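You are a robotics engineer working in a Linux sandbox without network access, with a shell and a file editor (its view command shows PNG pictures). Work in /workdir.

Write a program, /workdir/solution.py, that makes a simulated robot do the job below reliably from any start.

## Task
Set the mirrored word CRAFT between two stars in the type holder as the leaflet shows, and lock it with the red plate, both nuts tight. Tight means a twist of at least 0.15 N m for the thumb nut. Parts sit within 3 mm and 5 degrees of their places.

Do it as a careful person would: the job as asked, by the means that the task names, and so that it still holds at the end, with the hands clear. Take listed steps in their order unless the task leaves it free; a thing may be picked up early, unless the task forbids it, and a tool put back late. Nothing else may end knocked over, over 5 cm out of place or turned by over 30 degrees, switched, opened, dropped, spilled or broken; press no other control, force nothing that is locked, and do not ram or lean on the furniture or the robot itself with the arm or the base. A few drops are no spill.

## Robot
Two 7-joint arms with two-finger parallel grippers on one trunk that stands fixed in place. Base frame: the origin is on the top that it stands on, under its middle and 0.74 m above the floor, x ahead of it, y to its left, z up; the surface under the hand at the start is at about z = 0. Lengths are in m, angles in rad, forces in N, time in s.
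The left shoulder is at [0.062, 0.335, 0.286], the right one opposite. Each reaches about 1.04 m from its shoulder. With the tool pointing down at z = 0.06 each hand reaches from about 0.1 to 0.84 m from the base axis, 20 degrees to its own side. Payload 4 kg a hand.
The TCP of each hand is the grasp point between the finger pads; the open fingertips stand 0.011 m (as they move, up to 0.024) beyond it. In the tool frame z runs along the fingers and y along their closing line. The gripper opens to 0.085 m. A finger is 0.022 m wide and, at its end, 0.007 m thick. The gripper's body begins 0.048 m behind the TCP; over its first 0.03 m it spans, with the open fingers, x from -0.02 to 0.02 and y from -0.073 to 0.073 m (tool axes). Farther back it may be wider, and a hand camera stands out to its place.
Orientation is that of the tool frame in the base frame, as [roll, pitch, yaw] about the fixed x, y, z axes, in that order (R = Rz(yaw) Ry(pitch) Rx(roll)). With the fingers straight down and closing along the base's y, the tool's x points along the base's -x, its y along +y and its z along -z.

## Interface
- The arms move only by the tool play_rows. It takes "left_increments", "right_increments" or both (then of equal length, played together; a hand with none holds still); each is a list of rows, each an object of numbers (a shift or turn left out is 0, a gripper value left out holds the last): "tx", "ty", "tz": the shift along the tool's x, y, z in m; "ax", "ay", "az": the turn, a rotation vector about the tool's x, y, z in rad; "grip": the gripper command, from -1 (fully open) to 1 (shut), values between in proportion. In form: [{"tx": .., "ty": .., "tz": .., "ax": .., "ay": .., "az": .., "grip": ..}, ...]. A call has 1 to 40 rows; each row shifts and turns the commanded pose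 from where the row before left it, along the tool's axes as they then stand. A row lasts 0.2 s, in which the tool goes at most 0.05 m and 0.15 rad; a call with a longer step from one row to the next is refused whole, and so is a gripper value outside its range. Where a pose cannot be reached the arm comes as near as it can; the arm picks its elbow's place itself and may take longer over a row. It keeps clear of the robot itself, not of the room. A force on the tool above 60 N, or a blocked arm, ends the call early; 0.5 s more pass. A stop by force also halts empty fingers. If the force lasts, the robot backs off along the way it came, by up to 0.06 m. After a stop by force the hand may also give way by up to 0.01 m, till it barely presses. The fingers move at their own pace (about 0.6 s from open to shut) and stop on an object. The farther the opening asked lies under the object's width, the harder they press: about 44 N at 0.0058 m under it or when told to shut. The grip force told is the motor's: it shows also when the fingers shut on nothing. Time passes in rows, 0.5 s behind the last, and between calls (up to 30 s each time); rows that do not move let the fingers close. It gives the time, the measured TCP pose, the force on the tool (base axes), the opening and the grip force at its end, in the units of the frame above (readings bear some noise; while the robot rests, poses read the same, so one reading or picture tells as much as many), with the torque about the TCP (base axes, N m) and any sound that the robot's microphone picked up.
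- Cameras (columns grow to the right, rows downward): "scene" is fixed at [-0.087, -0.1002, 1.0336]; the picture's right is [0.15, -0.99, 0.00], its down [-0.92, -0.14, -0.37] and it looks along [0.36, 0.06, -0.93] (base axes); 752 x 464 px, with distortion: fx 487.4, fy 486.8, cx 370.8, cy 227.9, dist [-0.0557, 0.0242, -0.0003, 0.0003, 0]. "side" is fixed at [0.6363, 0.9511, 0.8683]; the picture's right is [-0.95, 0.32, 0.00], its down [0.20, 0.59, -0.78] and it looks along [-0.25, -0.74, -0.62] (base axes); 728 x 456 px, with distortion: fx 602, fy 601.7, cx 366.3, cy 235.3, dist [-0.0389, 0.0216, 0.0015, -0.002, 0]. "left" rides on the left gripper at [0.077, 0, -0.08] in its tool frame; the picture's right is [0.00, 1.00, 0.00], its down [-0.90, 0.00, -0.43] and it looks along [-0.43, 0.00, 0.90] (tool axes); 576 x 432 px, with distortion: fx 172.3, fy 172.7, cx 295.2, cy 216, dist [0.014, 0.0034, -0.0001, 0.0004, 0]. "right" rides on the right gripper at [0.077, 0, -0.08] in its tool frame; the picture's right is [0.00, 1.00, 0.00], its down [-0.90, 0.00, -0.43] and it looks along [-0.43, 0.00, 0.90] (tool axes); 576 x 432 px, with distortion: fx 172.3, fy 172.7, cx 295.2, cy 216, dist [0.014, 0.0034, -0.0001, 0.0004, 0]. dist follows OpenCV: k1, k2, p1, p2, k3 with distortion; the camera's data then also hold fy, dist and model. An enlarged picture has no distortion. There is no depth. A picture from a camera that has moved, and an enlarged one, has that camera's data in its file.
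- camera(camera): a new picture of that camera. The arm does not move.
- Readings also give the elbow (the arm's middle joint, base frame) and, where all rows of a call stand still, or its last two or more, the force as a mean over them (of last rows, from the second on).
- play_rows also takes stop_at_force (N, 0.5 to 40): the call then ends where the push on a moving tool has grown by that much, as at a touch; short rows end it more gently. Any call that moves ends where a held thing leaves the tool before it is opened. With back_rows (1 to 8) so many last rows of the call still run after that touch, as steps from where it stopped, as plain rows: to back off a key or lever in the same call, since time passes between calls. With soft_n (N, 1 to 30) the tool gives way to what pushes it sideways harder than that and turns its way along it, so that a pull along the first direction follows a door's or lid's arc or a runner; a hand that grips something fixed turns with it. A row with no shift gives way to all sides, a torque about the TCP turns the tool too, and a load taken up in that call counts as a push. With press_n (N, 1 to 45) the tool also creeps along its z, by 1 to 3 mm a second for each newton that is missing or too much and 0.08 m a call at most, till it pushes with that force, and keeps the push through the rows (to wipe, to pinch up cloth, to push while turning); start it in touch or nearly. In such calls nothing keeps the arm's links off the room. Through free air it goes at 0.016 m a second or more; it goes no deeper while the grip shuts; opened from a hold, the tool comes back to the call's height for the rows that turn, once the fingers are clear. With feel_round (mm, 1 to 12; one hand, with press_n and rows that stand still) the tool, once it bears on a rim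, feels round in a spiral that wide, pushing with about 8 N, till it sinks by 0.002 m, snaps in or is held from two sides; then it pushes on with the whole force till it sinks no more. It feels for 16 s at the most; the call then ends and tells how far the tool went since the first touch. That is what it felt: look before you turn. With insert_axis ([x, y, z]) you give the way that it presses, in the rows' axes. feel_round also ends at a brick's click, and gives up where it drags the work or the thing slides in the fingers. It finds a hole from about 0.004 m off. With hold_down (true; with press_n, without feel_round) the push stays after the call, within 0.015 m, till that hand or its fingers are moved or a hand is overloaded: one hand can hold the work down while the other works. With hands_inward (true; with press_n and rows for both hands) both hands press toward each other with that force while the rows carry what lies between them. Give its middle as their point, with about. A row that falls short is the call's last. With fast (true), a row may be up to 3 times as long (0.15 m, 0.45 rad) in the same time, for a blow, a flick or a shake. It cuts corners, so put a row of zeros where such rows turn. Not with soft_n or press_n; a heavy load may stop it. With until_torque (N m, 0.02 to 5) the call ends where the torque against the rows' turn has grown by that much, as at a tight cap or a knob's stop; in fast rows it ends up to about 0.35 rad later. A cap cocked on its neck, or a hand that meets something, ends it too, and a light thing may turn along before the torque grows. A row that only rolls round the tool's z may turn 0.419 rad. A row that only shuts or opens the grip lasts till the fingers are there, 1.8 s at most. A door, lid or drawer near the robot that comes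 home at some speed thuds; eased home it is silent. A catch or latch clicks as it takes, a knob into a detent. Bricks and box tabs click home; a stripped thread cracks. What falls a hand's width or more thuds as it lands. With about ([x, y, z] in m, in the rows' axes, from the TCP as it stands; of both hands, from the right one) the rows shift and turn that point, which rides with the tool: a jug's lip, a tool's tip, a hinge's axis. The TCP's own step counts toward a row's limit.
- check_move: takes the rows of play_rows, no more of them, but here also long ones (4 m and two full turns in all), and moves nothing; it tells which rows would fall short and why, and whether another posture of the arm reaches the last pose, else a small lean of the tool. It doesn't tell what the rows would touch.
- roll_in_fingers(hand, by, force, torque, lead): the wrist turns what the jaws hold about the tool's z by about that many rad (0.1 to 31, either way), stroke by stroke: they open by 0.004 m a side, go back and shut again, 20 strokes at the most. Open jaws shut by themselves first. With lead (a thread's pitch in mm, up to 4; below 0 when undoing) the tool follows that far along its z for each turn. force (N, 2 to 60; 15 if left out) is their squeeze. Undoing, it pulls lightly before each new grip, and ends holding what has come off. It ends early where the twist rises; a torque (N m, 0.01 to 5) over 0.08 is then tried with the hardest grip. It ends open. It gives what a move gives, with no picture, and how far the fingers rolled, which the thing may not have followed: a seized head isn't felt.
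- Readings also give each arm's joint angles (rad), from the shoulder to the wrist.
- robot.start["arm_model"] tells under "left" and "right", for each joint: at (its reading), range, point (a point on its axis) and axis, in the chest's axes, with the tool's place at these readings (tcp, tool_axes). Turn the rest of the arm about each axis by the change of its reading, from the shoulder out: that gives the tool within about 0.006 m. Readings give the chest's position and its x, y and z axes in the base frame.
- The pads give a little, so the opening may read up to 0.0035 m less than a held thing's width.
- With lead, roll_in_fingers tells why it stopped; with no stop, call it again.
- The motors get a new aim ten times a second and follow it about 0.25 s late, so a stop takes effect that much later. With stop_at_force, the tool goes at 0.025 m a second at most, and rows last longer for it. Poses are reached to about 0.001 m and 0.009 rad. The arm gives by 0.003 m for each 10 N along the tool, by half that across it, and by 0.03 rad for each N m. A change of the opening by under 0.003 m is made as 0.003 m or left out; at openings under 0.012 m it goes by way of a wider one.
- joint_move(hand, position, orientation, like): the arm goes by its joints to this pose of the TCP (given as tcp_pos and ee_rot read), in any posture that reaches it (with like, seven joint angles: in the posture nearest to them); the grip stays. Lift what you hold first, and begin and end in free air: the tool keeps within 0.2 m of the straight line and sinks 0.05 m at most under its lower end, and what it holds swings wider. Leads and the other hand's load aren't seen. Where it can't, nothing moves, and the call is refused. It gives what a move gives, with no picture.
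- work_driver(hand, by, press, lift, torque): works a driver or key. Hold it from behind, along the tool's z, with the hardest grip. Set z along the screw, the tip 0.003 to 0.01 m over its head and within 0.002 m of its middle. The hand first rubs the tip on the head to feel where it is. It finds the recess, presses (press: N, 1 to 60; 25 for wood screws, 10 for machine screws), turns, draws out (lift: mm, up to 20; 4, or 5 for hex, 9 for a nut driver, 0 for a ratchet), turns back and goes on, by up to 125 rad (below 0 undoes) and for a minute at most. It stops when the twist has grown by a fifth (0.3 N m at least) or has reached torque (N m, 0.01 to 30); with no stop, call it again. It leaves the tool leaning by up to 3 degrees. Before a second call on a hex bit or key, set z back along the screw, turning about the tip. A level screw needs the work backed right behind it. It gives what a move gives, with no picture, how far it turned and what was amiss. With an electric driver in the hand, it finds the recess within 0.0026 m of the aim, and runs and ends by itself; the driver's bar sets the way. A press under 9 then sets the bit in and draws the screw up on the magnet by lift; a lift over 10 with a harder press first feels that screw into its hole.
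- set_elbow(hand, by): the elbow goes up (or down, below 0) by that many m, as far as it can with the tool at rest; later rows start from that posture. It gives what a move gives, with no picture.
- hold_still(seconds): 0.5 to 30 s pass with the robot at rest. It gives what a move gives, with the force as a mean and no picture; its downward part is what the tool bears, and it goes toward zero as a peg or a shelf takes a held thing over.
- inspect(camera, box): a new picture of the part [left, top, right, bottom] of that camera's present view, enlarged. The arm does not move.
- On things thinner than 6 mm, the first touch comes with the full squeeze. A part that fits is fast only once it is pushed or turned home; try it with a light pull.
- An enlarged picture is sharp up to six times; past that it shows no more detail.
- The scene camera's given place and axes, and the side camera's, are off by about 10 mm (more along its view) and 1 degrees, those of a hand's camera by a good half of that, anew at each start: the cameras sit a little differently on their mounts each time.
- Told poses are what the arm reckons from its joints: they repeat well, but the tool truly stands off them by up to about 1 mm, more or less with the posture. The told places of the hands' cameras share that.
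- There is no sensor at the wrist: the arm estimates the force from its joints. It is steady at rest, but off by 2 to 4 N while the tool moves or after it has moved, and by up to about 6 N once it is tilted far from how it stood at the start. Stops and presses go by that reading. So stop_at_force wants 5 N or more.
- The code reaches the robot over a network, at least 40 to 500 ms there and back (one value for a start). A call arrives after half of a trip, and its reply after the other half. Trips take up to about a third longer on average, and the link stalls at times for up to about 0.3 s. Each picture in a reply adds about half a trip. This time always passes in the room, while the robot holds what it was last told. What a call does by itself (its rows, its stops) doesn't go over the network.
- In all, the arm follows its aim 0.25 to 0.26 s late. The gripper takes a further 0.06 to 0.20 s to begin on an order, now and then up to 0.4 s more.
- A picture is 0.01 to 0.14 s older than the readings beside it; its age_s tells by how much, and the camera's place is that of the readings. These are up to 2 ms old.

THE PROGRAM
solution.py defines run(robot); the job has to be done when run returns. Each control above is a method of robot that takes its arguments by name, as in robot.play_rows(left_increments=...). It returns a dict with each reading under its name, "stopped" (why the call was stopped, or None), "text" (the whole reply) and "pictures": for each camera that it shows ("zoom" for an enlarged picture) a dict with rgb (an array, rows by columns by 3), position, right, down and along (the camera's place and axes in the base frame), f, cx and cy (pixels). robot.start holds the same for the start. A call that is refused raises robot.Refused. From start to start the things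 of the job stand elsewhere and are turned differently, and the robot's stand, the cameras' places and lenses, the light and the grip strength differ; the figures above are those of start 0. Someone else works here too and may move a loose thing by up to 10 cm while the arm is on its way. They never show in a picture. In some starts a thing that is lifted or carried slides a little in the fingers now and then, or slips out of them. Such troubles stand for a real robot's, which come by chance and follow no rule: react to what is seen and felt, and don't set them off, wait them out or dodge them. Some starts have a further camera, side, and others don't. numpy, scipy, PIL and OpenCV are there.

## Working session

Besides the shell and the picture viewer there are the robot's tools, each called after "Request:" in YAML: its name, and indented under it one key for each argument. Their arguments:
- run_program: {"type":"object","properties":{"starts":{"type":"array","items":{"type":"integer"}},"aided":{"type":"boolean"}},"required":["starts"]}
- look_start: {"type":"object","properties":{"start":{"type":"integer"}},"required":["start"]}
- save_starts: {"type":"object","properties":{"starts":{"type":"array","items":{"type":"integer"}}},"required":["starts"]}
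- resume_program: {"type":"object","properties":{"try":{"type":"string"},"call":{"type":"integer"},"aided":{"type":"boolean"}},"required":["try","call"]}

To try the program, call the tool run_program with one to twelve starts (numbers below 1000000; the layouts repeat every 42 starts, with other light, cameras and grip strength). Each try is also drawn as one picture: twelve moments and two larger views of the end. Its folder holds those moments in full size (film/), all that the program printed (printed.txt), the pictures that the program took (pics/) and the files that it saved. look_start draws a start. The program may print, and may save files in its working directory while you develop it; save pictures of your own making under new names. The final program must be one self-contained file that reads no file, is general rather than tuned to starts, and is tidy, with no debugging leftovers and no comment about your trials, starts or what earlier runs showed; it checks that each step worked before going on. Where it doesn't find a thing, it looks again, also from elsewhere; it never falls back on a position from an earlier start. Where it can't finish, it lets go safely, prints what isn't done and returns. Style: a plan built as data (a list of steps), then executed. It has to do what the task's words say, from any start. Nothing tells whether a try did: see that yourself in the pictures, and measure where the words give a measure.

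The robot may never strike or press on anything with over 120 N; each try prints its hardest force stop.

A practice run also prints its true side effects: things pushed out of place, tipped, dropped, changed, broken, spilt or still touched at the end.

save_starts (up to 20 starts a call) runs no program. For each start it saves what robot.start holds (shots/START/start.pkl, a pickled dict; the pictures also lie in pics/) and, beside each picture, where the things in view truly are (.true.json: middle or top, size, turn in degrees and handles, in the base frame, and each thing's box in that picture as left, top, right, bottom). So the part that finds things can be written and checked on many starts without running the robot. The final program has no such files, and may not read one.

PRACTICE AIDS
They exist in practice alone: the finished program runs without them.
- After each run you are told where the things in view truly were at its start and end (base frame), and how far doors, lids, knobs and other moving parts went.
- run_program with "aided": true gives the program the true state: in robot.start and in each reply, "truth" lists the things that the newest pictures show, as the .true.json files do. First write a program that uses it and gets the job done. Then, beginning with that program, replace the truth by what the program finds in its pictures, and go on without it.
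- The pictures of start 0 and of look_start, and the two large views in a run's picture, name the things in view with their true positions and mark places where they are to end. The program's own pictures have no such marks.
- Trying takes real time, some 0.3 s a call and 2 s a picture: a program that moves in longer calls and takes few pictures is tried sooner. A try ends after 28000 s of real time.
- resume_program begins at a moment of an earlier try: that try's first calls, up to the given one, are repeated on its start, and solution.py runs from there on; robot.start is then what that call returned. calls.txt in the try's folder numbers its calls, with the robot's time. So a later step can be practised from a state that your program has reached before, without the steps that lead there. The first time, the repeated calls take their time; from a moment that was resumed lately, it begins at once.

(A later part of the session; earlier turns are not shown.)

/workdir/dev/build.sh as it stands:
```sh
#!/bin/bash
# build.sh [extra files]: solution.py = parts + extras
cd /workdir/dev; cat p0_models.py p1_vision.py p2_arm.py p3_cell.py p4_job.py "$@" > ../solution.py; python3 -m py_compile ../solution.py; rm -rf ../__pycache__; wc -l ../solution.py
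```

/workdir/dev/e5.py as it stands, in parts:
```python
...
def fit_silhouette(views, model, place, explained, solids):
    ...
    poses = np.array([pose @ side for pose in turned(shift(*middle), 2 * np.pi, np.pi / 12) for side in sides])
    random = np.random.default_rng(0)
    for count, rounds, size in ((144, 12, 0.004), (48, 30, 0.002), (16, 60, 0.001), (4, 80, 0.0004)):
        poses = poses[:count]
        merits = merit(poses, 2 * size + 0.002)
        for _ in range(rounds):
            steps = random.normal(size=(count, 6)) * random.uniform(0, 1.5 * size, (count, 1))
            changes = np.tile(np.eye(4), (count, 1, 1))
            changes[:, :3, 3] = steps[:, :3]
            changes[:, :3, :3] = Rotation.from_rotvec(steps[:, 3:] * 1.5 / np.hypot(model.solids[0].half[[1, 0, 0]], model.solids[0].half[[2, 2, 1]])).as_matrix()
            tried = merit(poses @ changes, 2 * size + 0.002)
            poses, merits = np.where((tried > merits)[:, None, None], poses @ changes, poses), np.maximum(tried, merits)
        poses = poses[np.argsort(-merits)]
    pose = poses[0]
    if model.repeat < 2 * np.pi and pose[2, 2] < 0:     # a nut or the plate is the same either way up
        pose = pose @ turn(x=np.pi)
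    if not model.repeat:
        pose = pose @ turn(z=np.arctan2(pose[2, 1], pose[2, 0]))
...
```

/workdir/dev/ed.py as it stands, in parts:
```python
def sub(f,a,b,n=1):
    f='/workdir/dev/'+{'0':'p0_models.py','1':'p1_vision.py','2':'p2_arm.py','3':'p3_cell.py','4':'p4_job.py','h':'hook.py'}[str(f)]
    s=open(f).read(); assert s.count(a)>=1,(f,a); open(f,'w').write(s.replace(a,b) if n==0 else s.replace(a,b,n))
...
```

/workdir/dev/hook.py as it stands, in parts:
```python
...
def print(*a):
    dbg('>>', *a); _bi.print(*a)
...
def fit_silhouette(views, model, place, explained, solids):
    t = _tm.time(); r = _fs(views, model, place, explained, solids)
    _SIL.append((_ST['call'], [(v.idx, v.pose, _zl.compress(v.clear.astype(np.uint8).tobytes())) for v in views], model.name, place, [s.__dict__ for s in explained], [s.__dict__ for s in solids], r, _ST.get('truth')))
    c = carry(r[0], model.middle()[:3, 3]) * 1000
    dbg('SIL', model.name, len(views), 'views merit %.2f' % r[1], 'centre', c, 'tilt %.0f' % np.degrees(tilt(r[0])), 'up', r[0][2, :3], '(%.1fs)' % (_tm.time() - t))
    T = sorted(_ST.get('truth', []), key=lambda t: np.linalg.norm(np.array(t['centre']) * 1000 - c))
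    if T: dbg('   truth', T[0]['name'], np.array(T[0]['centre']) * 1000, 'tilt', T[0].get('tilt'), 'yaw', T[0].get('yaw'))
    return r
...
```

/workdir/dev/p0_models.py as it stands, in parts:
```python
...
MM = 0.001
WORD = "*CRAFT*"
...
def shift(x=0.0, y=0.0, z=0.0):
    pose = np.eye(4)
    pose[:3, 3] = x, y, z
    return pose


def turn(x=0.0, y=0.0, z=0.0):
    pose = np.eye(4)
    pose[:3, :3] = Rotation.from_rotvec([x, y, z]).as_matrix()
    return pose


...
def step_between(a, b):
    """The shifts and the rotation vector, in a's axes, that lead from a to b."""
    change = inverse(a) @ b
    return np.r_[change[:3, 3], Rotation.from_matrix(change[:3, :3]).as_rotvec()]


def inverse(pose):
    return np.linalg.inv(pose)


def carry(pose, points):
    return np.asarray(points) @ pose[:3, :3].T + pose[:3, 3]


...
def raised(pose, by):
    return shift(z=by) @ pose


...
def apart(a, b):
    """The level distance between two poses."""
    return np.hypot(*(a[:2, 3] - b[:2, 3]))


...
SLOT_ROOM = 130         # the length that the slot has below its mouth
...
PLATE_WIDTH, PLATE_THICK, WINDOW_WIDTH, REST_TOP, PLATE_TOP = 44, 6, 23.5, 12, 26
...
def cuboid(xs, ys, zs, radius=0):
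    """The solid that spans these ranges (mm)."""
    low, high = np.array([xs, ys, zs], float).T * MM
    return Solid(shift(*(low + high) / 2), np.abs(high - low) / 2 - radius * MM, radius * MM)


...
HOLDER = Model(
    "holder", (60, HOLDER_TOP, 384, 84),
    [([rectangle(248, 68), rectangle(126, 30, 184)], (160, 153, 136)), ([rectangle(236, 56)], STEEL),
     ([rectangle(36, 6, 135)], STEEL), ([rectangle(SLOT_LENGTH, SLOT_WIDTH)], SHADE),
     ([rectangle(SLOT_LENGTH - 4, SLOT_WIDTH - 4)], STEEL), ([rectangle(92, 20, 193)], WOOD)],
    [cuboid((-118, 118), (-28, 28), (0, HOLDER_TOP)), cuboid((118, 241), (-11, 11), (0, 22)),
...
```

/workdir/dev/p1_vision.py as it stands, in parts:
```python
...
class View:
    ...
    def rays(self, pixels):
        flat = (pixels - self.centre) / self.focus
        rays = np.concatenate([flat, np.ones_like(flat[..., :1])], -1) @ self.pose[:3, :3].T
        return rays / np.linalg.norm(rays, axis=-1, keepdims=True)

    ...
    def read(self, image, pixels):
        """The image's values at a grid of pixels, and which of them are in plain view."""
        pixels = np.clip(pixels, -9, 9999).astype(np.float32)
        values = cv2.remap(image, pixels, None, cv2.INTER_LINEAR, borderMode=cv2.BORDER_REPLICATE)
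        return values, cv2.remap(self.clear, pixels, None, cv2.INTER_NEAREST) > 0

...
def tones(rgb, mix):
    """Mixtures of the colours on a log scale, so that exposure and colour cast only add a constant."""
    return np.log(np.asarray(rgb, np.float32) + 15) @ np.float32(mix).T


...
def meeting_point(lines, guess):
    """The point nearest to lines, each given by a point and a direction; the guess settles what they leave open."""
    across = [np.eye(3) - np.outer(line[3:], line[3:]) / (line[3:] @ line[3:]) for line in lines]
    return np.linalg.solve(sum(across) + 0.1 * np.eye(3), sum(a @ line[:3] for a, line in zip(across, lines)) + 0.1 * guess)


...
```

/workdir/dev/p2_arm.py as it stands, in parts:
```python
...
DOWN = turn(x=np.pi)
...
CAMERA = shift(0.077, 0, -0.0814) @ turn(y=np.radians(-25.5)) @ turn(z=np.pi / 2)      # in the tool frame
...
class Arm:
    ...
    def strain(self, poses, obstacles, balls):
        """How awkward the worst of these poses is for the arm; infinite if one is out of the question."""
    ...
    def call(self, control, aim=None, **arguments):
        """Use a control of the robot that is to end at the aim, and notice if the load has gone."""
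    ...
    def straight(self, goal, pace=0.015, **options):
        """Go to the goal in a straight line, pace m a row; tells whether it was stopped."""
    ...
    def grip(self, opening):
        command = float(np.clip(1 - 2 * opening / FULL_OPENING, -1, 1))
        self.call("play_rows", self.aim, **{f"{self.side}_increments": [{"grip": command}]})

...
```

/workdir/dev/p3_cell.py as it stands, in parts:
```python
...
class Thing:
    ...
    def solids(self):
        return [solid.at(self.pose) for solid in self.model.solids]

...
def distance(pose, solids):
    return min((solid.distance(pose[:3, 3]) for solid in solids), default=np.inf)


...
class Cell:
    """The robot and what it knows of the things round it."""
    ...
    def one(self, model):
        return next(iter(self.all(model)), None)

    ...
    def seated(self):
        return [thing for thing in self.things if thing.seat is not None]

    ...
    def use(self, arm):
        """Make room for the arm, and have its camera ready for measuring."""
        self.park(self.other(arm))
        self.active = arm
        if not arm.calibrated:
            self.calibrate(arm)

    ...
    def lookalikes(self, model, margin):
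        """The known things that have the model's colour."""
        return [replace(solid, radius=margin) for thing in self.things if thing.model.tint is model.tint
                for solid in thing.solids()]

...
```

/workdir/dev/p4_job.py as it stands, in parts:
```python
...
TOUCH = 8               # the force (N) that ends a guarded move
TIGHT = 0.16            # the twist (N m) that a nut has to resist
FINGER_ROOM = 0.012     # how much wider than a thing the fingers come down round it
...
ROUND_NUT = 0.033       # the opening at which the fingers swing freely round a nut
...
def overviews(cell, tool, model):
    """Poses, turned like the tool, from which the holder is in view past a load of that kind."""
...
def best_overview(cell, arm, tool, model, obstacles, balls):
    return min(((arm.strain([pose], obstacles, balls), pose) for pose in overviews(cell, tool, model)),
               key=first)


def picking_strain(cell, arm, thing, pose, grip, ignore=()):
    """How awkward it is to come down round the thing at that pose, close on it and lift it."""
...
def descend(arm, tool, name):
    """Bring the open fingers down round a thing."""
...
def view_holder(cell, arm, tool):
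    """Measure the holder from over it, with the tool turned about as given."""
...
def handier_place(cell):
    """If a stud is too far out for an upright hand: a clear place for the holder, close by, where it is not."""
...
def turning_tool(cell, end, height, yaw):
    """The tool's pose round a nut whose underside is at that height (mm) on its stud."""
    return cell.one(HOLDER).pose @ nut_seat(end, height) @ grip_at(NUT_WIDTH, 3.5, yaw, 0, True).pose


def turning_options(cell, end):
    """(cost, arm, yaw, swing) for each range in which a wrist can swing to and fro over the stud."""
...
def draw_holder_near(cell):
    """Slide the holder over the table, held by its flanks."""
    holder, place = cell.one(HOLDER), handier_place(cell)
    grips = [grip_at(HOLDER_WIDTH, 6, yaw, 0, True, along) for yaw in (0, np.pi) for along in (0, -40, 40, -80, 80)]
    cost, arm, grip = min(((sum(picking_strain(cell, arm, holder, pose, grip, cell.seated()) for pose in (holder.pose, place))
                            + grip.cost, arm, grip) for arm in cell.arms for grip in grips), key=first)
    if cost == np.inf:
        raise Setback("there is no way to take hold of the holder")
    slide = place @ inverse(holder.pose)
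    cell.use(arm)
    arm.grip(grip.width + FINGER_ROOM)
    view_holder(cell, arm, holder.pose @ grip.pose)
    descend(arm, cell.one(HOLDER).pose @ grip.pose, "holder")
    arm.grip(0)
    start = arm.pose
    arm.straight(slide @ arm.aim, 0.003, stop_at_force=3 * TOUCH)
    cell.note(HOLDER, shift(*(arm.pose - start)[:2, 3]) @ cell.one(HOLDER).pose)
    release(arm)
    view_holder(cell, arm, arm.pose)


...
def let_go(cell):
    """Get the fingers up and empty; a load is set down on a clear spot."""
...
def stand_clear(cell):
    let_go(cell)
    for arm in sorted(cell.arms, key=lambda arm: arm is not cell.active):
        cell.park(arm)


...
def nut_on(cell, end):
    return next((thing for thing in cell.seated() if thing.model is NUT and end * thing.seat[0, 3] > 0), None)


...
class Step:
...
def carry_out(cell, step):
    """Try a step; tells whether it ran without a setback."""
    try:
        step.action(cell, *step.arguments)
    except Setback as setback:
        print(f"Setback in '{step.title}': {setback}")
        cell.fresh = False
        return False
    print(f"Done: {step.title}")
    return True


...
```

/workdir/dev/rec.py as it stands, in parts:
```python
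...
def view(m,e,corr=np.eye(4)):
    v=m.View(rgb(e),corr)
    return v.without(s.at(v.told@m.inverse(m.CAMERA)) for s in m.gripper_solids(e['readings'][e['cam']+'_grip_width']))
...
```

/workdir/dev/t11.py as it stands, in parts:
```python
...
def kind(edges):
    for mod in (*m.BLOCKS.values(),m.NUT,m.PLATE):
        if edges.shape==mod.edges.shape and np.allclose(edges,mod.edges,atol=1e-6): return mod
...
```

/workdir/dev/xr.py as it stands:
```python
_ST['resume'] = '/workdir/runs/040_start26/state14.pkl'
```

```bash
cd /workdir; grep -n -A8 "ROLL" runs/040_start32/dbg.txt | cut -c1-200; cat dev/res.sh; grep -n "roll_in" -A5 runs/040_start32/calls.txt
```

```text
539:[440 118 755.3] ROLL {'hand': 'left', 'by': np.float64(2.4179938779914942), 'torque': 0.16, 'lead': 1.0} 2.199 3
540-[442 118 759.2] grip 0.0 -> 24.8 
541-[443 118 762.3] straight False (307.5 -121.1 53.5|-48.4) err [0.47 0.94 0.09|-3.6 -2.0 -2.0] F [-0.5, -1.1, 0.2] (5.1s)
542-[444 118 763.5] grip 33.0 -> 33.7 
543-[445 118 764.7] straight False (307.5 -121.5 73.5|-48.4) err [0.33 -0.37 0.13|2.7 0.4 0.4] F [1.3, 0.2, 0.4] 
544-[446 118 766.2] grip 12.0 -> 12.2 
545-[447 118 768.8] STOP stopped in row 9 (left hand): the force on the tool changed by as much as was asked; the commanded pose now lies on the row's line, as far along as the tool got
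546-[447 118 768.8] straight True (307.8 -121.5 57.5|-48.4) err [-0.54 -0.16 -5.07|2.7 -1.8 0.2] F [1.0, 1.4, 1.9] 
547-[448 118 770.2] straight False (307.5 -121.0 102.6|-48.4) err [-0.11 0.57 0.20|-0.0 2.0 -0.0] F [-0.3, 0.6, 0.7] 
--
632:[542 126 1006.9] ROLL {'hand': 'right', 'by': np.float64(2.4179938779914942), 'torque': 0.16, 'lead': 1.0} 2.409 2
633-[544 126 1022.4] STOP the twist at the wrist rose to the torque asked for
634:[544 126 1022.4] ROLL {'hand': 'right', 'by': np.float64(2.4179938779914942), 'torque': 0.16, 'lead': 1.0} 0.384 2
635-[546 126 1025.2] grip 0.0 -> 24.5 
636-[547 126 1028.2] straight False (328.5 81.9 53.5|71.4) err [0.28 0.56 0.29|3.6 -2.0 1.1] F [1.8, 0.8, 0.3] (5.7s)
637-[548 126 1029.5] grip 33.0 -> 33.7 
638-[549 126 1030.8] straight False (328.6 82.0 73.3|71.4) err [-0.26 -0.70 -0.39|1.8 -1.0 0.5] F [-1.3, 1.4, -1.3] 
639-[550 126 1032.2] grip 12.0 -> 11.6 
640-[551 126 1034.7] STOP stopped in row 8 (right hand): the force on the tool changed by as much as was asked; the commanded pose now lies on the row's line, as far along as the tool got
641-[551 126 1034.7] straight True (328.2 82.0 57.4|71.3) err [-0.75 0.31 -4.98|0.9 -2.5 0.3] F [-1.2, -0.1, -0.4] 
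642-[552 126 1036.2] straight False (328.3 81.2 102.4|71.3) err [0.22 0.35 0.10|0.0 2.0 -0.0] F [-1.6, -0.8, -1.2] 
#!/bin/bash
# res.sh run state [extra files]: build a program that goes on from that saved state of that run; prints the call number
d=$(ls -d /workdir/runs/0*$1* | grep -E "runs/0*$1(_|$)" | head -1); s=$2; shift; shift
echo "_ST['resume'] = '$d/state$s.pkl'" > /workdir/dev/xr.py
/workdir/dev/build.sh hook.py xr.py "$@"
c=$(grep "STEP $s " $d/dbg.txt | awk '{print $NF}'); own=$(grep "^\[" $d/dbg.txt | tail -1 | tr -d '[' | awk '{print $1}'); all=$(wc -l < $d/calls.txt)
echo "$(basename $d) call $((c + all - own))"
440:440 755.3 s roll_in_fingers
441-441 757.7 s play_rows
442-442 759.2 s play_rows
443-443 762.3 s play_rows
444-444 763.5 s play_rows
445-445 764.7 s play_rows
--
542:542 1006.9 s roll_in_fingers
543-543 1009.8 s play_rows
544:544 1022.4 s roll_in_fingers
545-545 1023.8 s play_rows
546-546 1025.2 s play_rows
547-547 1028.2 s play_rows
548-548 1029.5 s play_rows
549-549 1030.8 s play_rows
```

```bash
cd /workdir; cat > solution.py <<'E'
import numpy as np
def run(robot):
    h='right'
    def rows(r,**k):
        rep=robot.play_rows(**{h+'_increments':r},**k); return rep
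    def show(tag,rep): print(tag,'yaw %.3f'%rep[h+'_ee_rot'][2],'tz',rep[h+'_wrist_torque'],'w',rep[h+'_grip_width'],'F',rep[h+'_finger_force'],(rep['stopped'] or '')[:70],[l for l in rep['text'].splitlines() if 'sound' in l or 'heard' in l])
    def back(rep,y0):
        d=(y0-rep[h+'_ee_rot'][2]+np.pi)%(2*np.pi)-np.pi
        n=int(abs(d)/0.3)+1
        return rows([{'az':-d/n}]*n)
    rep=rows([{'az':-0.25}]*4); y0=rep[h+'_ee_rot'][2]; show('start',rep)
    for closed in (0,1):
        for t in (0.1,0.15,0.2,0.25,0.3,0.4,0.6):
            if closed: rep=rows([{'grip':1}])
            rep=rows([{'az':0.05}]*12,until_torque=t); show('closed %d t %.2f'%(closed,t),rep)
            if closed: rep=rows([{'grip':0.22}])
            rep=back(rep,y0)
    for t in (0.2,0.25,0.3,0.4,0.6):
        rep=robot.roll_in_fingers(hand=h,by=0.8,torque=t,lead=1.0); show('roll %.2f rolled %s'%(t,rep.get('fingers rolled')),rep)
        rep=back(rep,y0)
E
```

```text
(no output)
```

Request:
resume_program:
  try: "040_start32"
  call: 548

```text
start 32: the program ran to its end; ended at 1157 s after 53 calls; force stops 0; side effects: none; picture: runs/043_start32/film.png
truly, at the start (base frame, m): type holder middle [0.325, 0.04, 0.019], turned 84.0 degrees; star type block middle [0.435, 0.179, 0.014], turned 78.0 degrees; letter t type block middle [0.224, 0.416, 0.014], turned -32.0 degrees; letter f type block middle [0.193, 0.227, 0.014], turned 18.0 degrees; letter a type block middle [0.49, 0.234, 0.014], turned 69.0 degrees; letter r type block middle [0.342, 0.437, 0.014], turned 125.0 degrees; letter c type block middle [0.277, 0.499, 0.014], turned 61.0 degrees; star type block middle [0.331, 0.262, 0.014], turned 170.0 degrees; keeper plate middle [0.494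, -0.015, 0.015], turned -102.0 degrees; thumb nut middle [0.158, 0.057, 0.006], turned -86.0 degrees; thumb nut middle [0.202, -0.126, 0.006], turned -115.0 degrees; plate rest middle [0.494, -0.015, 0.006], turned -102.0 degrees; letter l type block middle [0.39, 0.37, 0.014], turned -87.0 degrees; letter k type block middle [0.32, 0.31, 0.014], turned -93.0 degrees; leaflet middle [0.685, 0.074, 0.133], turned -93.0 degrees
truly, at the end (base frame, m): type holder middle [0.325, 0.04, 0.019], turned 83.0 degrees; star type block middle [0.311, -0.077, 0.026], turned 84.0 degrees; letter t type block middle [0.313, -0.06, 0.026], turned 84.0 degrees; letter f type block middle [0.315, -0.042, 0.026], turned 84.0 degrees; letter a type block middle [0.318, -0.023, 0.026], turned 84.0 degrees; letter r type block middle [0.32, -0.002, 0.026], turned 84.0 degrees; letter c type block middle [0.322, 0.017, 0.026], turned 83.0 degrees; star type block middle [0.324, 0.036, 0.026], turned 84.0 degrees; keeper plate middle [0.318, -0.02, 0.023], turned -96.0 degrees; thumb nut middle [0.33, 0.081, 0.032], turned -10.0 degrees; thumb nut middle [0.306, -0.121, 0.032], turned 92.0 degrees; plate rest middle [0.494, -0.015, 0.006], turned -102.0 degrees; letter k type block middle [0.32, 0.31, 0.014], turned -93.0 degrees; letter l type block middle [0.39, 0.37, 0.014], turned -87.0 degrees; leaflet middle [0.685, 0.074, 0.133], turned -93.0 degrees
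start yaw 2.249 tz [-0.12, 0.01, 0.13] w 0.0337 F 0.0  []
closed 0 t 0.10 yaw 1.648 tz [-0.02, 0.08, -0.11] w 0.0337 F 0.0  []
closed 0 t 0.15 yaw 1.648 tz [-0.07, -0.12, 0.02] w 0.0337 F 0.2  []
closed 0 t 0.20 yaw 1.651 tz [-0.08, -0.2, 0.04] w 0.0337 F 0.0  []
closed 0 t 0.25 yaw 1.651 tz [-0.09, -0.14, 0.08] w 0.0337 F 0.0  []
closed 0 t 0.30 yaw 1.648 tz [0.03, 0.0, 0.04] w 0.0337 F 0.1  []
closed 0 t 0.40 yaw 1.646 tz [-0.18, -0.18, -0.04] w 0.0337 F 0.0  []
closed 0 t 0.60 yaw 1.655 tz [-0.2, -0.08, 0.19] w 0.0337 F 0.1  []
closed 1 t 0.10 yaw 2.239 tz [0.28, -0.1, 0.04] w 0.0245 F 21.3 stopped in row 2 (right hand): the torque grew by the amount asked; th []
closed 1 t 0.15 yaw 2.236 tz [-0.16, -0.02, -0.06] w 0.0245 F 20.7 stopped in row 2 (right hand): the torque grew by the amount asked; th []
closed 1 t 0.20 yaw 2.243 tz [0.0, -0.1, 0.24] w 0.0245 F 21.0 stopped in row 2 (right hand): the torque grew by the amount asked; th []
closed 1 t 0.25 yaw 1.656 tz [-0.06, -0.06, 0.16] w 0.0245 F 21.0  []
closed 1 t 0.30 yaw 1.658 tz [-0.01, -0.06, 0.33] w 0.0245 F 21.0  []
closed 1 t 0.40 yaw 2.114 tz [-0.28, -0.08, 0.17] w 0.0248 F 20.2 stopped in row 4 (right hand): the torque grew by the amount asked; th []
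closed 1 t 0.60 yaw 1.663 tz [0.08, -0.1, 0.23] w 0.0241 F 21.2  []
roll 0.20 rolled 0.803 yaw 1.454 tz [-0.09, -0.09, 0.17] w 0.0371 F 0.0  []
roll 0.25 rolled 0.803 yaw 1.882 tz [-0.15, -0.21, 0.09] w 0.0367 F 0.2  []
roll 0.30 rolled 0.803 yaw 1.445 tz [-0.24, 0.06, 0.17] w 0.0371 F 0.0  []
roll 0.40 rolled 0.803 yaw 1.458 tz [-0.18, -0.1, 0.12] w 0.0371 F 0.0  []
roll 0.60 rolled 0.803 yaw 1.449 tz [-0.02, 0.1, 0.09] w 0.0371 F 0.0  []
```

```bash
cd /workdir; cat > dev/xt.py <<'E'
def _run(robot):
    cell = Cell(robot)
    end = -1
    nut = nut_on(cell, end)
    let_go(cell)
    _, arm, yaw, swing = min(turning_options(cell, end), key=first)
    tool = lambda yaw: turning_tool(cell, end, PLATE_TOP, yaw)
    cell.use(arm); arm.grip(ROUND_NUT); view_holder(cell, arm, tool(yaw)); descend(arm, tool(yaw), "nut")
    for t in (0.1, 0.15, 0.18, 0.2):
        arm.grip(0); p = arm.pose
        rep = arm.call("play_rows", **{arm.side + "_increments": [{"az": 0.02}] * 20}, until_torque=t)
        print(t, 'turned %.3f' % step_between(p, arm.pose)[5], rep['stopped'])
        arm.grip(ROUND_NUT); arm.straight(tool(yaw))
    stand_clear(cell)
E
dev/res.sh 040_start32 16 xt.py
```

```text
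2245 ../solution.py
 call 0ls: cannot access '/workdir/runs/0*040_start32*': No such file or directory
grep: /dbg.txt: No such file or directory
grep: /dbg.txt: No such file or directory
dev/res.sh: line 6: /calls.txt: No such file or directory
basename: missing operand
Try 'basename --help' for more information.
```

```bash
cd /workdir; dev/res.sh 40_start32 16 xt.py
```

```text
2245 ../solution.py
040_start32 call 552
```

Request:
resume_program:
  try: "040_start32"
  call: 552

```text
start 32: the program ran to its end; ended at 1089 s after 33 calls; force stops 0; side effects: none; picture: runs/044_start32/film.png
truly, at the start (base frame, m): type holder middle [0.325, 0.04, 0.019], turned 84.0 degrees; star type block middle [0.435, 0.179, 0.014], turned 78.0 degrees; letter t type block middle [0.224, 0.416, 0.014], turned -32.0 degrees; letter f type block middle [0.193, 0.227, 0.014], turned 18.0 degrees; letter a type block middle [0.49, 0.234, 0.014], turned 69.0 degrees; letter r type block middle [0.342, 0.437, 0.014], turned 125.0 degrees; letter c type block middle [0.277, 0.499, 0.014], turned 61.0 degrees; star type block middle [0.331, 0.262, 0.014], turned 170.0 degrees; keeper plate middle [0.494, -0.015, 0.015], turned -102.0 degrees; thumb nut middle [0.158, 0.057, 0.006], turned -86.0 degrees; thumb nut middle [0.202, -0.126, 0.006], turned -115.0 degrees; plate rest middle [0.494, -0.015, 0.006], turned -102.0 degrees; letter l type block middle [0.39, 0.37, 0.014], turned -87.0 degrees; letter k type block middle [0.32, 0.31, 0.014], turned -93.0 degrees; leaflet middle [0.685, 0.074, 0.133], turned -93.0 degrees
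truly, at the end (base frame, m): type holder middle [0.325, 0.04, 0.019], turned 84.0 degrees; star type block middle [0.311, -0.077, 0.026], turned 84.0 degrees; letter t type block middle [0.313, -0.06, 0.026], turned 84.0 degrees; letter f type block middle [0.315, -0.042, 0.026], turned 84.0 degrees; letter a type block middle [0.318, -0.023, 0.026], turned 84.0 degrees; letter r type block middle [0.32, -0.002, 0.026], turned 84.0 degrees; letter c type block middle [0.322, 0.017, 0.026], turned 83.0 degrees; star type block middle [0.324, 0.036, 0.026], turned 84.0 degrees; keeper plate middle [0.318, -0.02, 0.023], turned -96.0 degrees; thumb nut middle [0.329, 0.081, 0.032], turned -8.0 degrees; thumb nut middle [0.306, -0.121, 0.032], turned 92.0 degrees; letter l type block middle [0.39, 0.37, 0.014], turned -87.0 degrees; letter k type block middle [0.32, 0.31, 0.014], turned -93.0 degrees
0.1 turned 0.006 stopped in row 2 (right hand): the torque grew by the amount asked; the commanded pose is now the measured one
0.15 turned 0.012 stopped in row 3 (right hand): the torque grew by the amount asked; the commanded pose is now the measured one
0.18 turned 0.396 None
0.2 turned 0.398 None
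real time 54, sim 1089, calls 33, pictures 4
```

```bash
cd /workdir; dev/build.sh; python3 -m pyflakes solution.py 2>&1 | head; awk 'length>120{print FILENAME":"FNR": "length}' dev/p[0-4]_*.py | wc -l; awk 'length>120{print FILENAME":"FNR": "$0}' dev/p[0-4]_*.py; python3 - <<'E'
import ast,re,collections
src=open('/workdir/solution.py').read(); t=ast.parse(src)
words=collections.Counter(re.findall(r'[A-Za-z_]\w*',src))
for n in ast.walk(t):
    if isinstance(n,(ast.FunctionDef,ast.ClassDef)) and words[n.name]<2: print('unused',n.name)
    if isinstance(n,ast.Name) and isinstance(n.ctx,ast.Store) and words[n.id]<2: print('unused',n.id,n.lineno)
    if isinstance(n,ast.alias) and words[n.asname or n.name]<2: print('unused import',n.name)
for f in ast.walk(t):
    if isinstance(f,ast.FunctionDef):
        loads={n.id for n in ast.walk(f) if isinstance(n,ast.Name) and isinstance(n.ctx,ast.Load)}
        for n in ast.walk(f):
            if isinstance(n,ast.Name) and isinstance(n.ctx,ast.Store) and n.id not in loads and n.id!='_': print('local',f.name,n.id)
        for a in f.args.args:
            if a.arg not in loads and a.arg!='self': print('arg',f.name,a.arg)
E
cat dev/ed.py
```

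```text
2102 ../solution.py
python3.13: No module named pyflakes
18
dev/p0_models.py:178:     return np.c_[carry(pose, edges[:, :3]), edges[:, 3:6] @ pose[:3, :3].T, edges[:, 6:9] @ pose[:3, :3].T, edges[:, 9:]]
dev/p0_models.py:284:     [cuboid((-92, 92), (-10, 10), (0, REST_TOP)), *(cuboid((x - 7, x + 7), (-32, 32), (0, REST_TOP)) for x in (-85, 85))])
dev/p1_vision.py:96:     look = cv2.resize(cv2.GaussianBlur(tones(canvas, model.mix), (0, 0), 1.5), tuple(size), interpolation=cv2.INTER_AREA)
dev/p1_vision.py:207:     offset = offsets[top] + (offsets[1] - offsets[0]) * (after - before) / np.maximum(4 * peak - 2 * before - 2 * after, 1e-6)
dev/p1_vision.py:271:     return np.float32(np.c_[np.tile(view.pose[:3, 3], (len(chosen), 1)), view.rays(chosen[:, ::-1]), votes[tuple(chosen.T)]]).T
dev/p1_vision.py:277:     return np.linalg.solve(sum(across) + 0.1 * np.eye(3), sum(a @ line[:3] for a, line in zip(across, lines)) + 0.1 * guess)
dev/p1_vision.py:309:             changes[:, :3, 3], changes[:, :3, :3] = steps[:, :3], Rotation.from_rotvec(steps[:, 3:] / levers).as_matrix()
dev/p1_vision.py:316:     middle = meeting_point([bundle[:6, bundle[6] > 0.7].mean(1) for bundle in bundles if bundle[6].max(initial=0) > 0.7],
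dev/p3_cell.py:280:         """The small thing that stands about there, other than known neighbours; a mere spot if it is of no known kind."""
dev/p3_cell.py:307:                 tools = [eye @ turn(z=spin) @ shift(-CAMERA[0, 3]) @ DOWN for spin in (-1.9, -1.35, -0.8, 0.8, 1.35, 1.9)]
dev/p3_cell.py:358:         pose, merit = fit_silhouette(views, model, place, self.lookalikes(model, 0.001), solids) if views else (place, 0)
dev/p3_cell.py:475:         """How well a seated thing shows in the holder at that pose, its seat as seen, and whether it is in plain view."""
dev/p3_cell.py:482:         return support, inverse(holder) @ pose, len(sought) > 0.4 * len(edges) and (sought[:, 6:8] ** 2).sum(0).min() > 5
dev/p4_job.py:153:     places = sorted((place for place in places if distance(place, solids) > room), key=lambda place: apart(place, thing.pose))
dev/p4_job.py:434:     cost, arm, grip = min(((sum(picking_strain(cell, arm, holder, pose, grip, cell.seated()) for pose in (holder.pose, place))
dev/p4_job.py:458:         row_end = max([-SLOT_ROOM / 2 * MM] + [thing.seat[0, 3] + thing.model.solids[0].half[0] for thing in cell.seated()])
dev/p4_job.py:469:         arm.straight(shift(*slide) @ raised(arm.aim, max(arm.pose[2, 3] - arm.aim[2, 3], 0)), 0.001, stop_at_force=TOUCH)
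dev/p4_job.py:628:     *(Step(f"set block {index + 1}, {glyph}", set_block, block_set, (index,)) for index, glyph in enumerate(WORD[::-1])),
unused run
def sub(f,a,b,n=1):
    f='/workdir/dev/'+{'0':'p0_models.py','1':'p1_vision.py','2':'p2_arm.py','3':'p3_cell.py','4':'p4_job.py','h':'hook.py'}[str(f)]
    s=open(f).read(); assert s.count(a)>=1,(f,a); open(f,'w').write(s.replace(a,b) if n==0 else s.replace(a,b,n))
def between(f,a,b,new):
    f='/workdir/dev/'+{'0':'p0_models.py','1':'p1_vision.py','2':'p2_arm.py','3':'p3_cell.py','4':'p4_job.py','h':'hook.py'}[str(f)]
    s=open(f).read(); i=s.index(a); j=s.index(b,i+1) if b else len(s); open(f,'w').write(s[:i]+new+s[j:])
```

```bash
cd /workdir/dev; python3 - <<'E'
from ed import *
sub(0,'''    return np.c_[carry(pose, edges[:, :3]), edges[:, 3:6] @ pose[:3, :3].T, edges[:, 6:9] @ pose[:3, :3].T, edges[:, 9:]]''',
'''    axes = pose[:3, :3].T
    return np.c_[carry(pose, edges[:, :3]), edges[:, 3:6] @ axes, edges[:, 6:9] @ axes, edges[:, 9:]]''')
sub(0,'''(0, REST_TOP)), *(cuboid((x - 7''','''(0, REST_TOP)),
     *(cuboid((x - 7''')
sub(1,'''    look = cv2.resize(cv2.GaussianBlur(tones(canvas, model.mix), (0, 0), 1.5), tuple(size), interpolation=cv2.INTER_AREA)''',
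'''    blurred = cv2.GaussianBlur(tones(canvas, model.mix), (0, 0), 1.5)
    look = cv2.resize(blurred, tuple(size), interpolation=cv2.INTER_AREA)''')
sub(1,'''    offset = offsets[top] + (offsets[1] - offsets[0]) * (after - before) / np.maximum(4 * peak - 2 * before - 2 * after, 1e-6)''',
'''    between = (after - before) / np.maximum(4 * peak - 2 * before - 2 * after, 1e-6)
    offset = offsets[top] + (offsets[1] - offsets[0]) * between''')
sub(1,'''    return np.float32(np.c_[np.tile(view.pose[:3, 3], (len(chosen), 1)), view.rays(chosen[:, ::-1]), votes[tuple(chosen.T)]]).T''',
'''    eyes = np.tile(view.pose[:3, 3], (len(chosen), 1))
    return np.float32(np.c_[eyes, view.rays(chosen[:, ::-1]), votes[tuple(chosen.T)]]).T''')
sub(1,'''    return np.linalg.solve(sum(across) + 0.1 * np.eye(3), sum(a @ line[:3] for a, line in zip(across, lines)) + 0.1 * guess)''',
'''    pull = sum(a @ line[:3] for a, line in zip(across, lines))
    return np.linalg.solve(sum(across) + 0.1 * np.eye(3), pull + 0.1 * guess)''')
sub(1,'''            changes[:, :3, 3], changes[:, :3, :3] = steps[:, :3], Rotation.from_rotvec(steps[:, 3:] / levers).as_matrix()''',
'''            changes[:, :3, 3] = steps[:, :3]
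            changes[:, :3, :3] = Rotation.from_rotvec(steps[:, 3:] / levers).as_matrix()''')
sub(1,'''    middle = meeting_point([bundle[:6, bundle[6] > 0.7].mean(1) for bundle in bundles if bundle[6].max(initial=0) > 0.7],
                           raised(place, 0.015)[:3, 3])''',
'''    lines = [bundle[:6, bundle[6] > 0.7].mean(1) for bundle in bundles if bundle[6].max(initial=0) > 0.7]
    middle = meeting_point(lines, raised(place, 0.015)[:3, 3])''')
sub(3,'''"""The small thing that stands about there, other than known neighbours; a mere spot if it is of no known kind."""''',
'''"""The small thing that stands about there, other than known neighbours; a mere spot if of no known kind."""''')
sub(3,'''                tools = [eye @ turn(z=spin) @ shift(-CAMERA[0, 3]) @ DOWN for spin in (-1.9, -1.35, -0.8, 0.8, 1.35, 1.9)]''',
'''                tools = [eye @ turn(z=spin) @ shift(-CAMERA[0, 3]) @ DOWN
                         for spin in (-1.9, -1.35, -0.8, 0.8, 1.35, 1.9)]''')
sub(3,'''        pose, merit = fit_silhouette(views, model, place, self.lookalikes(model, 0.001), solids) if views else (place, 0)''',
'''        if not views:
            return
        pose, merit = fit_silhouette(views, model, place, self.lookalikes(model, 0.001), solids)''')
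sub(3,'''"""How well a seated thing shows in the holder at that pose, its seat as seen, and whether it is in plain view."""''',
'''"""How well a seated thing shows in the holder at that pose, its seat as seen, and whether it is exposed."""''')
sub(3,'''        return support, inverse(holder) @ pose, len(sought) > 0.4 * len(edges) and (sought[:, 6:8] ** 2).sum(0).min() > 5''',
'''        exposed = len(sought) > 0.4 * len(edges) and (sought[:, 6:8] ** 2).sum(0).min() > 5
        return support, inverse(holder) @ pose, exposed''')
sub(4,'''    places = sorted((place for place in places if distance(place, solids) > room), key=lambda place: apart(place, thing.pose))''',
'''    places = [place for place in places if distance(place, solids) > room]
    places.sort(key=lambda place: apart(place, thing.pose))''')
sub(4,'''    holder, place = cell.one(HOLDER), handier_place(cell)
''','''    def strain(arm, grip):
        return sum(picking_strain(cell, arm, holder, pose, grip, cell.seated()) for pose in (holder.pose, place))

    holder, place = cell.one(HOLDER), handier_place(cell)
''')
sub(4,'''    cost, arm, grip = min(((sum(picking_strain(cell, arm, holder, pose, grip, cell.seated()) for pose in (holder.pose, place))
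                            + grip.cost, arm, grip) for arm in cell.arms for grip in grips), key=first)''',
'''    cost, arm, grip = min(((strain(arm, grip) + grip.cost, arm, grip) for arm in cell.arms for grip in grips),
                          key=first)''')
sub(4,'''        row_end = max([-SLOT_ROOM / 2 * MM] + [thing.seat[0, 3] + thing.model.solids[0].half[0] for thing in cell.seated()])''',
'''        row_end = max([thing.seat[0, 3] + thing.model.solids[0].half[0] for thing in cell.seated()]
                      + [-SLOT_ROOM / 2 * MM])''')
sub(4,'''        arm.straight(shift(*slide) @ raised(arm.aim, max(arm.pose[2, 3] - arm.aim[2, 3], 0)), 0.001, stop_at_force=TOUCH)''',
'''        unpressed = raised(arm.aim, max(arm.pose[2, 3] - arm.aim[2, 3], 0))
        arm.straight(shift(*slide) @ unpressed, 0.001, stop_at_force=TOUCH)''')
sub(4,'''    *(Step(f"set block {index + 1}, {glyph}", set_block, block_set, (index,)) for index, glyph in enumerate(WORD[::-1])),''',
'''    *(Step(f"set block {index + 1}, {glyph}", set_block, block_set, (index,))
      for index, glyph in enumerate(WORD[::-1])),''')
sub(4,'''TIGHT = 0.16 ''','''TIGHT = 0.15 ''')
sub(4,'''    except Setback as setback:
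        print(f"Setback in '{step.title}': {setback}")''','''    except Exception as setback:        # a reckoning that fails on an unusable picture is a setback, too
        print(f"Setback in '{step.title}': {setback}")''')
sub(4,'''    return min(((arm.strain([pose], obstacles, balls), pose) for pose in overviews(cell, tool, model)),
               key=first)''','''    return min(((arm.strain([pose], obstacles, balls), pose) for pose in overviews(cell, tool, model)), key=first)''')
E
./build.sh; awk 'length>120{print FILENAME":"FNR": "$0}' p[0-4]_*.py; grep -n "#" ../solution.py | grep -v "# -----" | cut -c1-170
```

```text
2119 ../solution.py
95:LIGHTNESS, REDNESS, YELLOWNESS = np.array([(0.33, 0.34, 0.33), (2, -2, 0), (1, 1, -2)])     # of log R, G and B
97:GREYISH = (0.05 * LIGHTNESS, 0.1 * REDNESS, YELLOWNESS)     # steel is as light as its glare, but never yellow
98:GILT = (0.5 * LIGHTNESS, 0.2 * REDNESS, LIGHTNESS + 0.7 * YELLOWNESS)      # gold stands out from brown and table
99:BRASSY = (-1, 10, -10, 0.5)             # weights of log R, G and B and an offset: above 0 for that colour
102:ALWAYS, FACING, AVERTED = 0, 1, -1      # when an edge shows, by how the face under it is turned to the camera
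104:GLYPHS = {      # outlines as they stand mirrored on the blocks, holes after the outer line
129:ROUNDING = 1.05         # the radius of a block's edges
131:SLOT_ROOM = 130         # the length that the slot has below its mouth
222:    window: tuple           # middle x, height, length and width of the plane patch in which its look is given
223:    paint: list             # layers of (outlines, colour) on the table's colour
226:    repeat: float = 2 * np.pi       # the turn after which it looks the same again
228:    mix: tuple = PLAIN              # the tones by which it is told
229:    tint: tuple = None              # the colour that it has from every side
230:    parts: list = None              # the boxes that make up its shape, where the solids are too rough for that
311:WALL = cuboid((-2000, 2000), (170, 1000), (0, 2000))        # as near as it may be behind the leaflet
329:        blue[(green > 245) & (green - blue > 48)] = 120     # gold that glare has bleached gets its colour back
385:        votes[(self.rgb.max(2) > 245) & (model.tint is BRASSY)] = 0      # glare bleaches the gold
486:    sought: np.ndarray      # the pieces that should have shown
487:    found: np.ndarray       # those that did
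489:    normals: np.ndarray     # in the picture, scaled from pixels to m, and shorter where the edge is in doubt
636:    for _ in range(2):      # a box looks much alike however it is turned over, so each way is tried
650:CAMERA = shift(0.077, 0, -0.0814) @ turn(y=np.radians(-25.5)) @ turn(z=np.pi / 2)      # in the tool frame
719:        self.correction = np.eye(4)     # from the told pose of the camera to its true one
721:        self.aim = self.pose            # the commanded pose, which the tool follows in coarse steps
722:        self.load = None                # the thing in the fingers
723:        self.hold = None                # its pose in the tool frame
724:        self.mishaps = []               # poses that it failed to get to
748:    # -- reckoning
777:        forearm = np.einsum("nij,ni->nj", poses[:, :3, :3], wrists - elbows) / FOREARM     # in the tool frame
825:    # -- moving
929:    # -- looking
955:                     (1.5, 0.04, -0.04, 0.085))     # the tool's turn, and the block ahead of, beside and below it
956:FLAT = (0.003, 0.003, 0.0005, 0.002, 0.002, 0.1)        # how far a fit may move a thing that stands on the table
957:LEVEL = (0.003, 0.003, 0.0015, 0.002, 0.002, 0.1)       # ... a long one, whose size tells its height
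958:ASKEW = (0.003, 0.003, 0.004, 0.05, 0.05, 0.1)          # ... one that may stand on something else
959:ROUGHLY = (0.005, 0.005, 0.008, 0.01, 0.01, 0.05)       # ... one seen from afar
960:UNSURE = (0.01, 0.01, 0.012, 0.015, 0.015, 0.1)         # ... one seen by a camera that is not calibrated
961:SEATED = (0.003, 0.003, 0, 0, 0, 0.1)                   # ... one that stands in the holder
962:GRIPPED = (0.002, 0.0003, 0.0001, 0.002, 0.003, 0.01)   # ... one between the fingers
963:SLIPPED = (0.003, 0.0003, 0.003, 0.002, 0.05, 0.01)     # ... one that has slid between them
971:    seat: np.ndarray = None     # its pose in the holder's frame, once it has been put there
972:    astray: bool = False        # whether it has to be found anew
973:    fallen: bool = False        # whether it lies on its side or on something else
974:    in_sight: bool = False      # whether the last look at the holder showed it in its seat
1056:        self.lost = {}          # for each kind of thing that has gone missing, where it was last
1057:        self.fresh = False      # whether it has looked round since the last setback
1127:    # -- finding
1311:        if model.name not in BLOCKS and pose[:3, 2] @ up < 0:       # their outline is the same either way up
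1321:    # -- measuring
1415:            if support < 0.6 and (view := arm.look(thing.surroundings(0.005))):     # it may straddle two views
1457:ATTEMPTS = 10           # for each step
1458:HOVER = 0.05            # how high the underside of a load travels over the table
1459:TOUCH = 8               # the force (N) that ends a guarded move
1460:TIGHT = 0.15            # the twist (N m) that a nut has to resist
1461:FINGER_ROOM = 0.012     # how much wider than a thing the fingers come down round it
1463:ROUND_NUT = 0.033       # the opening at which the fingers swing freely round a nut
1464:UPRIGHT_REACH = 0.706   # how far from its shoulder a hand can work while it points straight down
1473:    pose: np.ndarray    # of the tool, in the thing's frame
1475:    final: bool         # whether the thing can be put in its place from this grip
1532:    slim = (1, 1 if thing.model.repeat else 0.25, 1)        # a round thing is held through its middle only
1766:        if arm.straight(goal(0), 0.0015, stop_at_force=TOUCH):      # a first touch may be a mere graze
1859:                       or len(cell.all(thing.model)) <= NEEDED[thing.model]]        # one too many may be misread
2076:    holds: Callable         # whether what the step is for is, or still is, the case
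2104:    except Exception as setback:        # a reckoning that fails on an unusable picture is a setback, too
```

```bash
cd /workdir; mkdir -p dev/bak/045; cp dev/p[0-4]_*.py solution.py dev/bak/045/; tail -25 solution.py
```

```text
def undone(cell):
    return [step for step in PLAN if not step.holds(cell, *step.arguments)]


def carry_out(cell, step):
    """Try a step; tells whether it ran without a setback."""
    try:
        step.action(cell, *step.arguments)
    except Exception as setback:        # a reckoning that fails on an unusable picture is a setback, too
        print(f"Setback in '{step.title}': {setback}")
        cell.fresh = False
        return False
    print(f"Done: {step.title}")
    return True


def run(robot):
    """Always do the first step of the plan that does not hold, so that what comes undone is done again."""
    cell, tries = Cell(robot), Counter()
    while (steps := undone(cell)) and tries[steps[0]] < ATTEMPTS:
        tries[steps[0]] += 0.25 if carry_out(cell, steps[0]) else 1
    if steps:
        any(carry_out(cell, PLAN[-1]) for _ in range(3))
        print("Not done:", "; ".join(step.title for step in undone(cell)))
```

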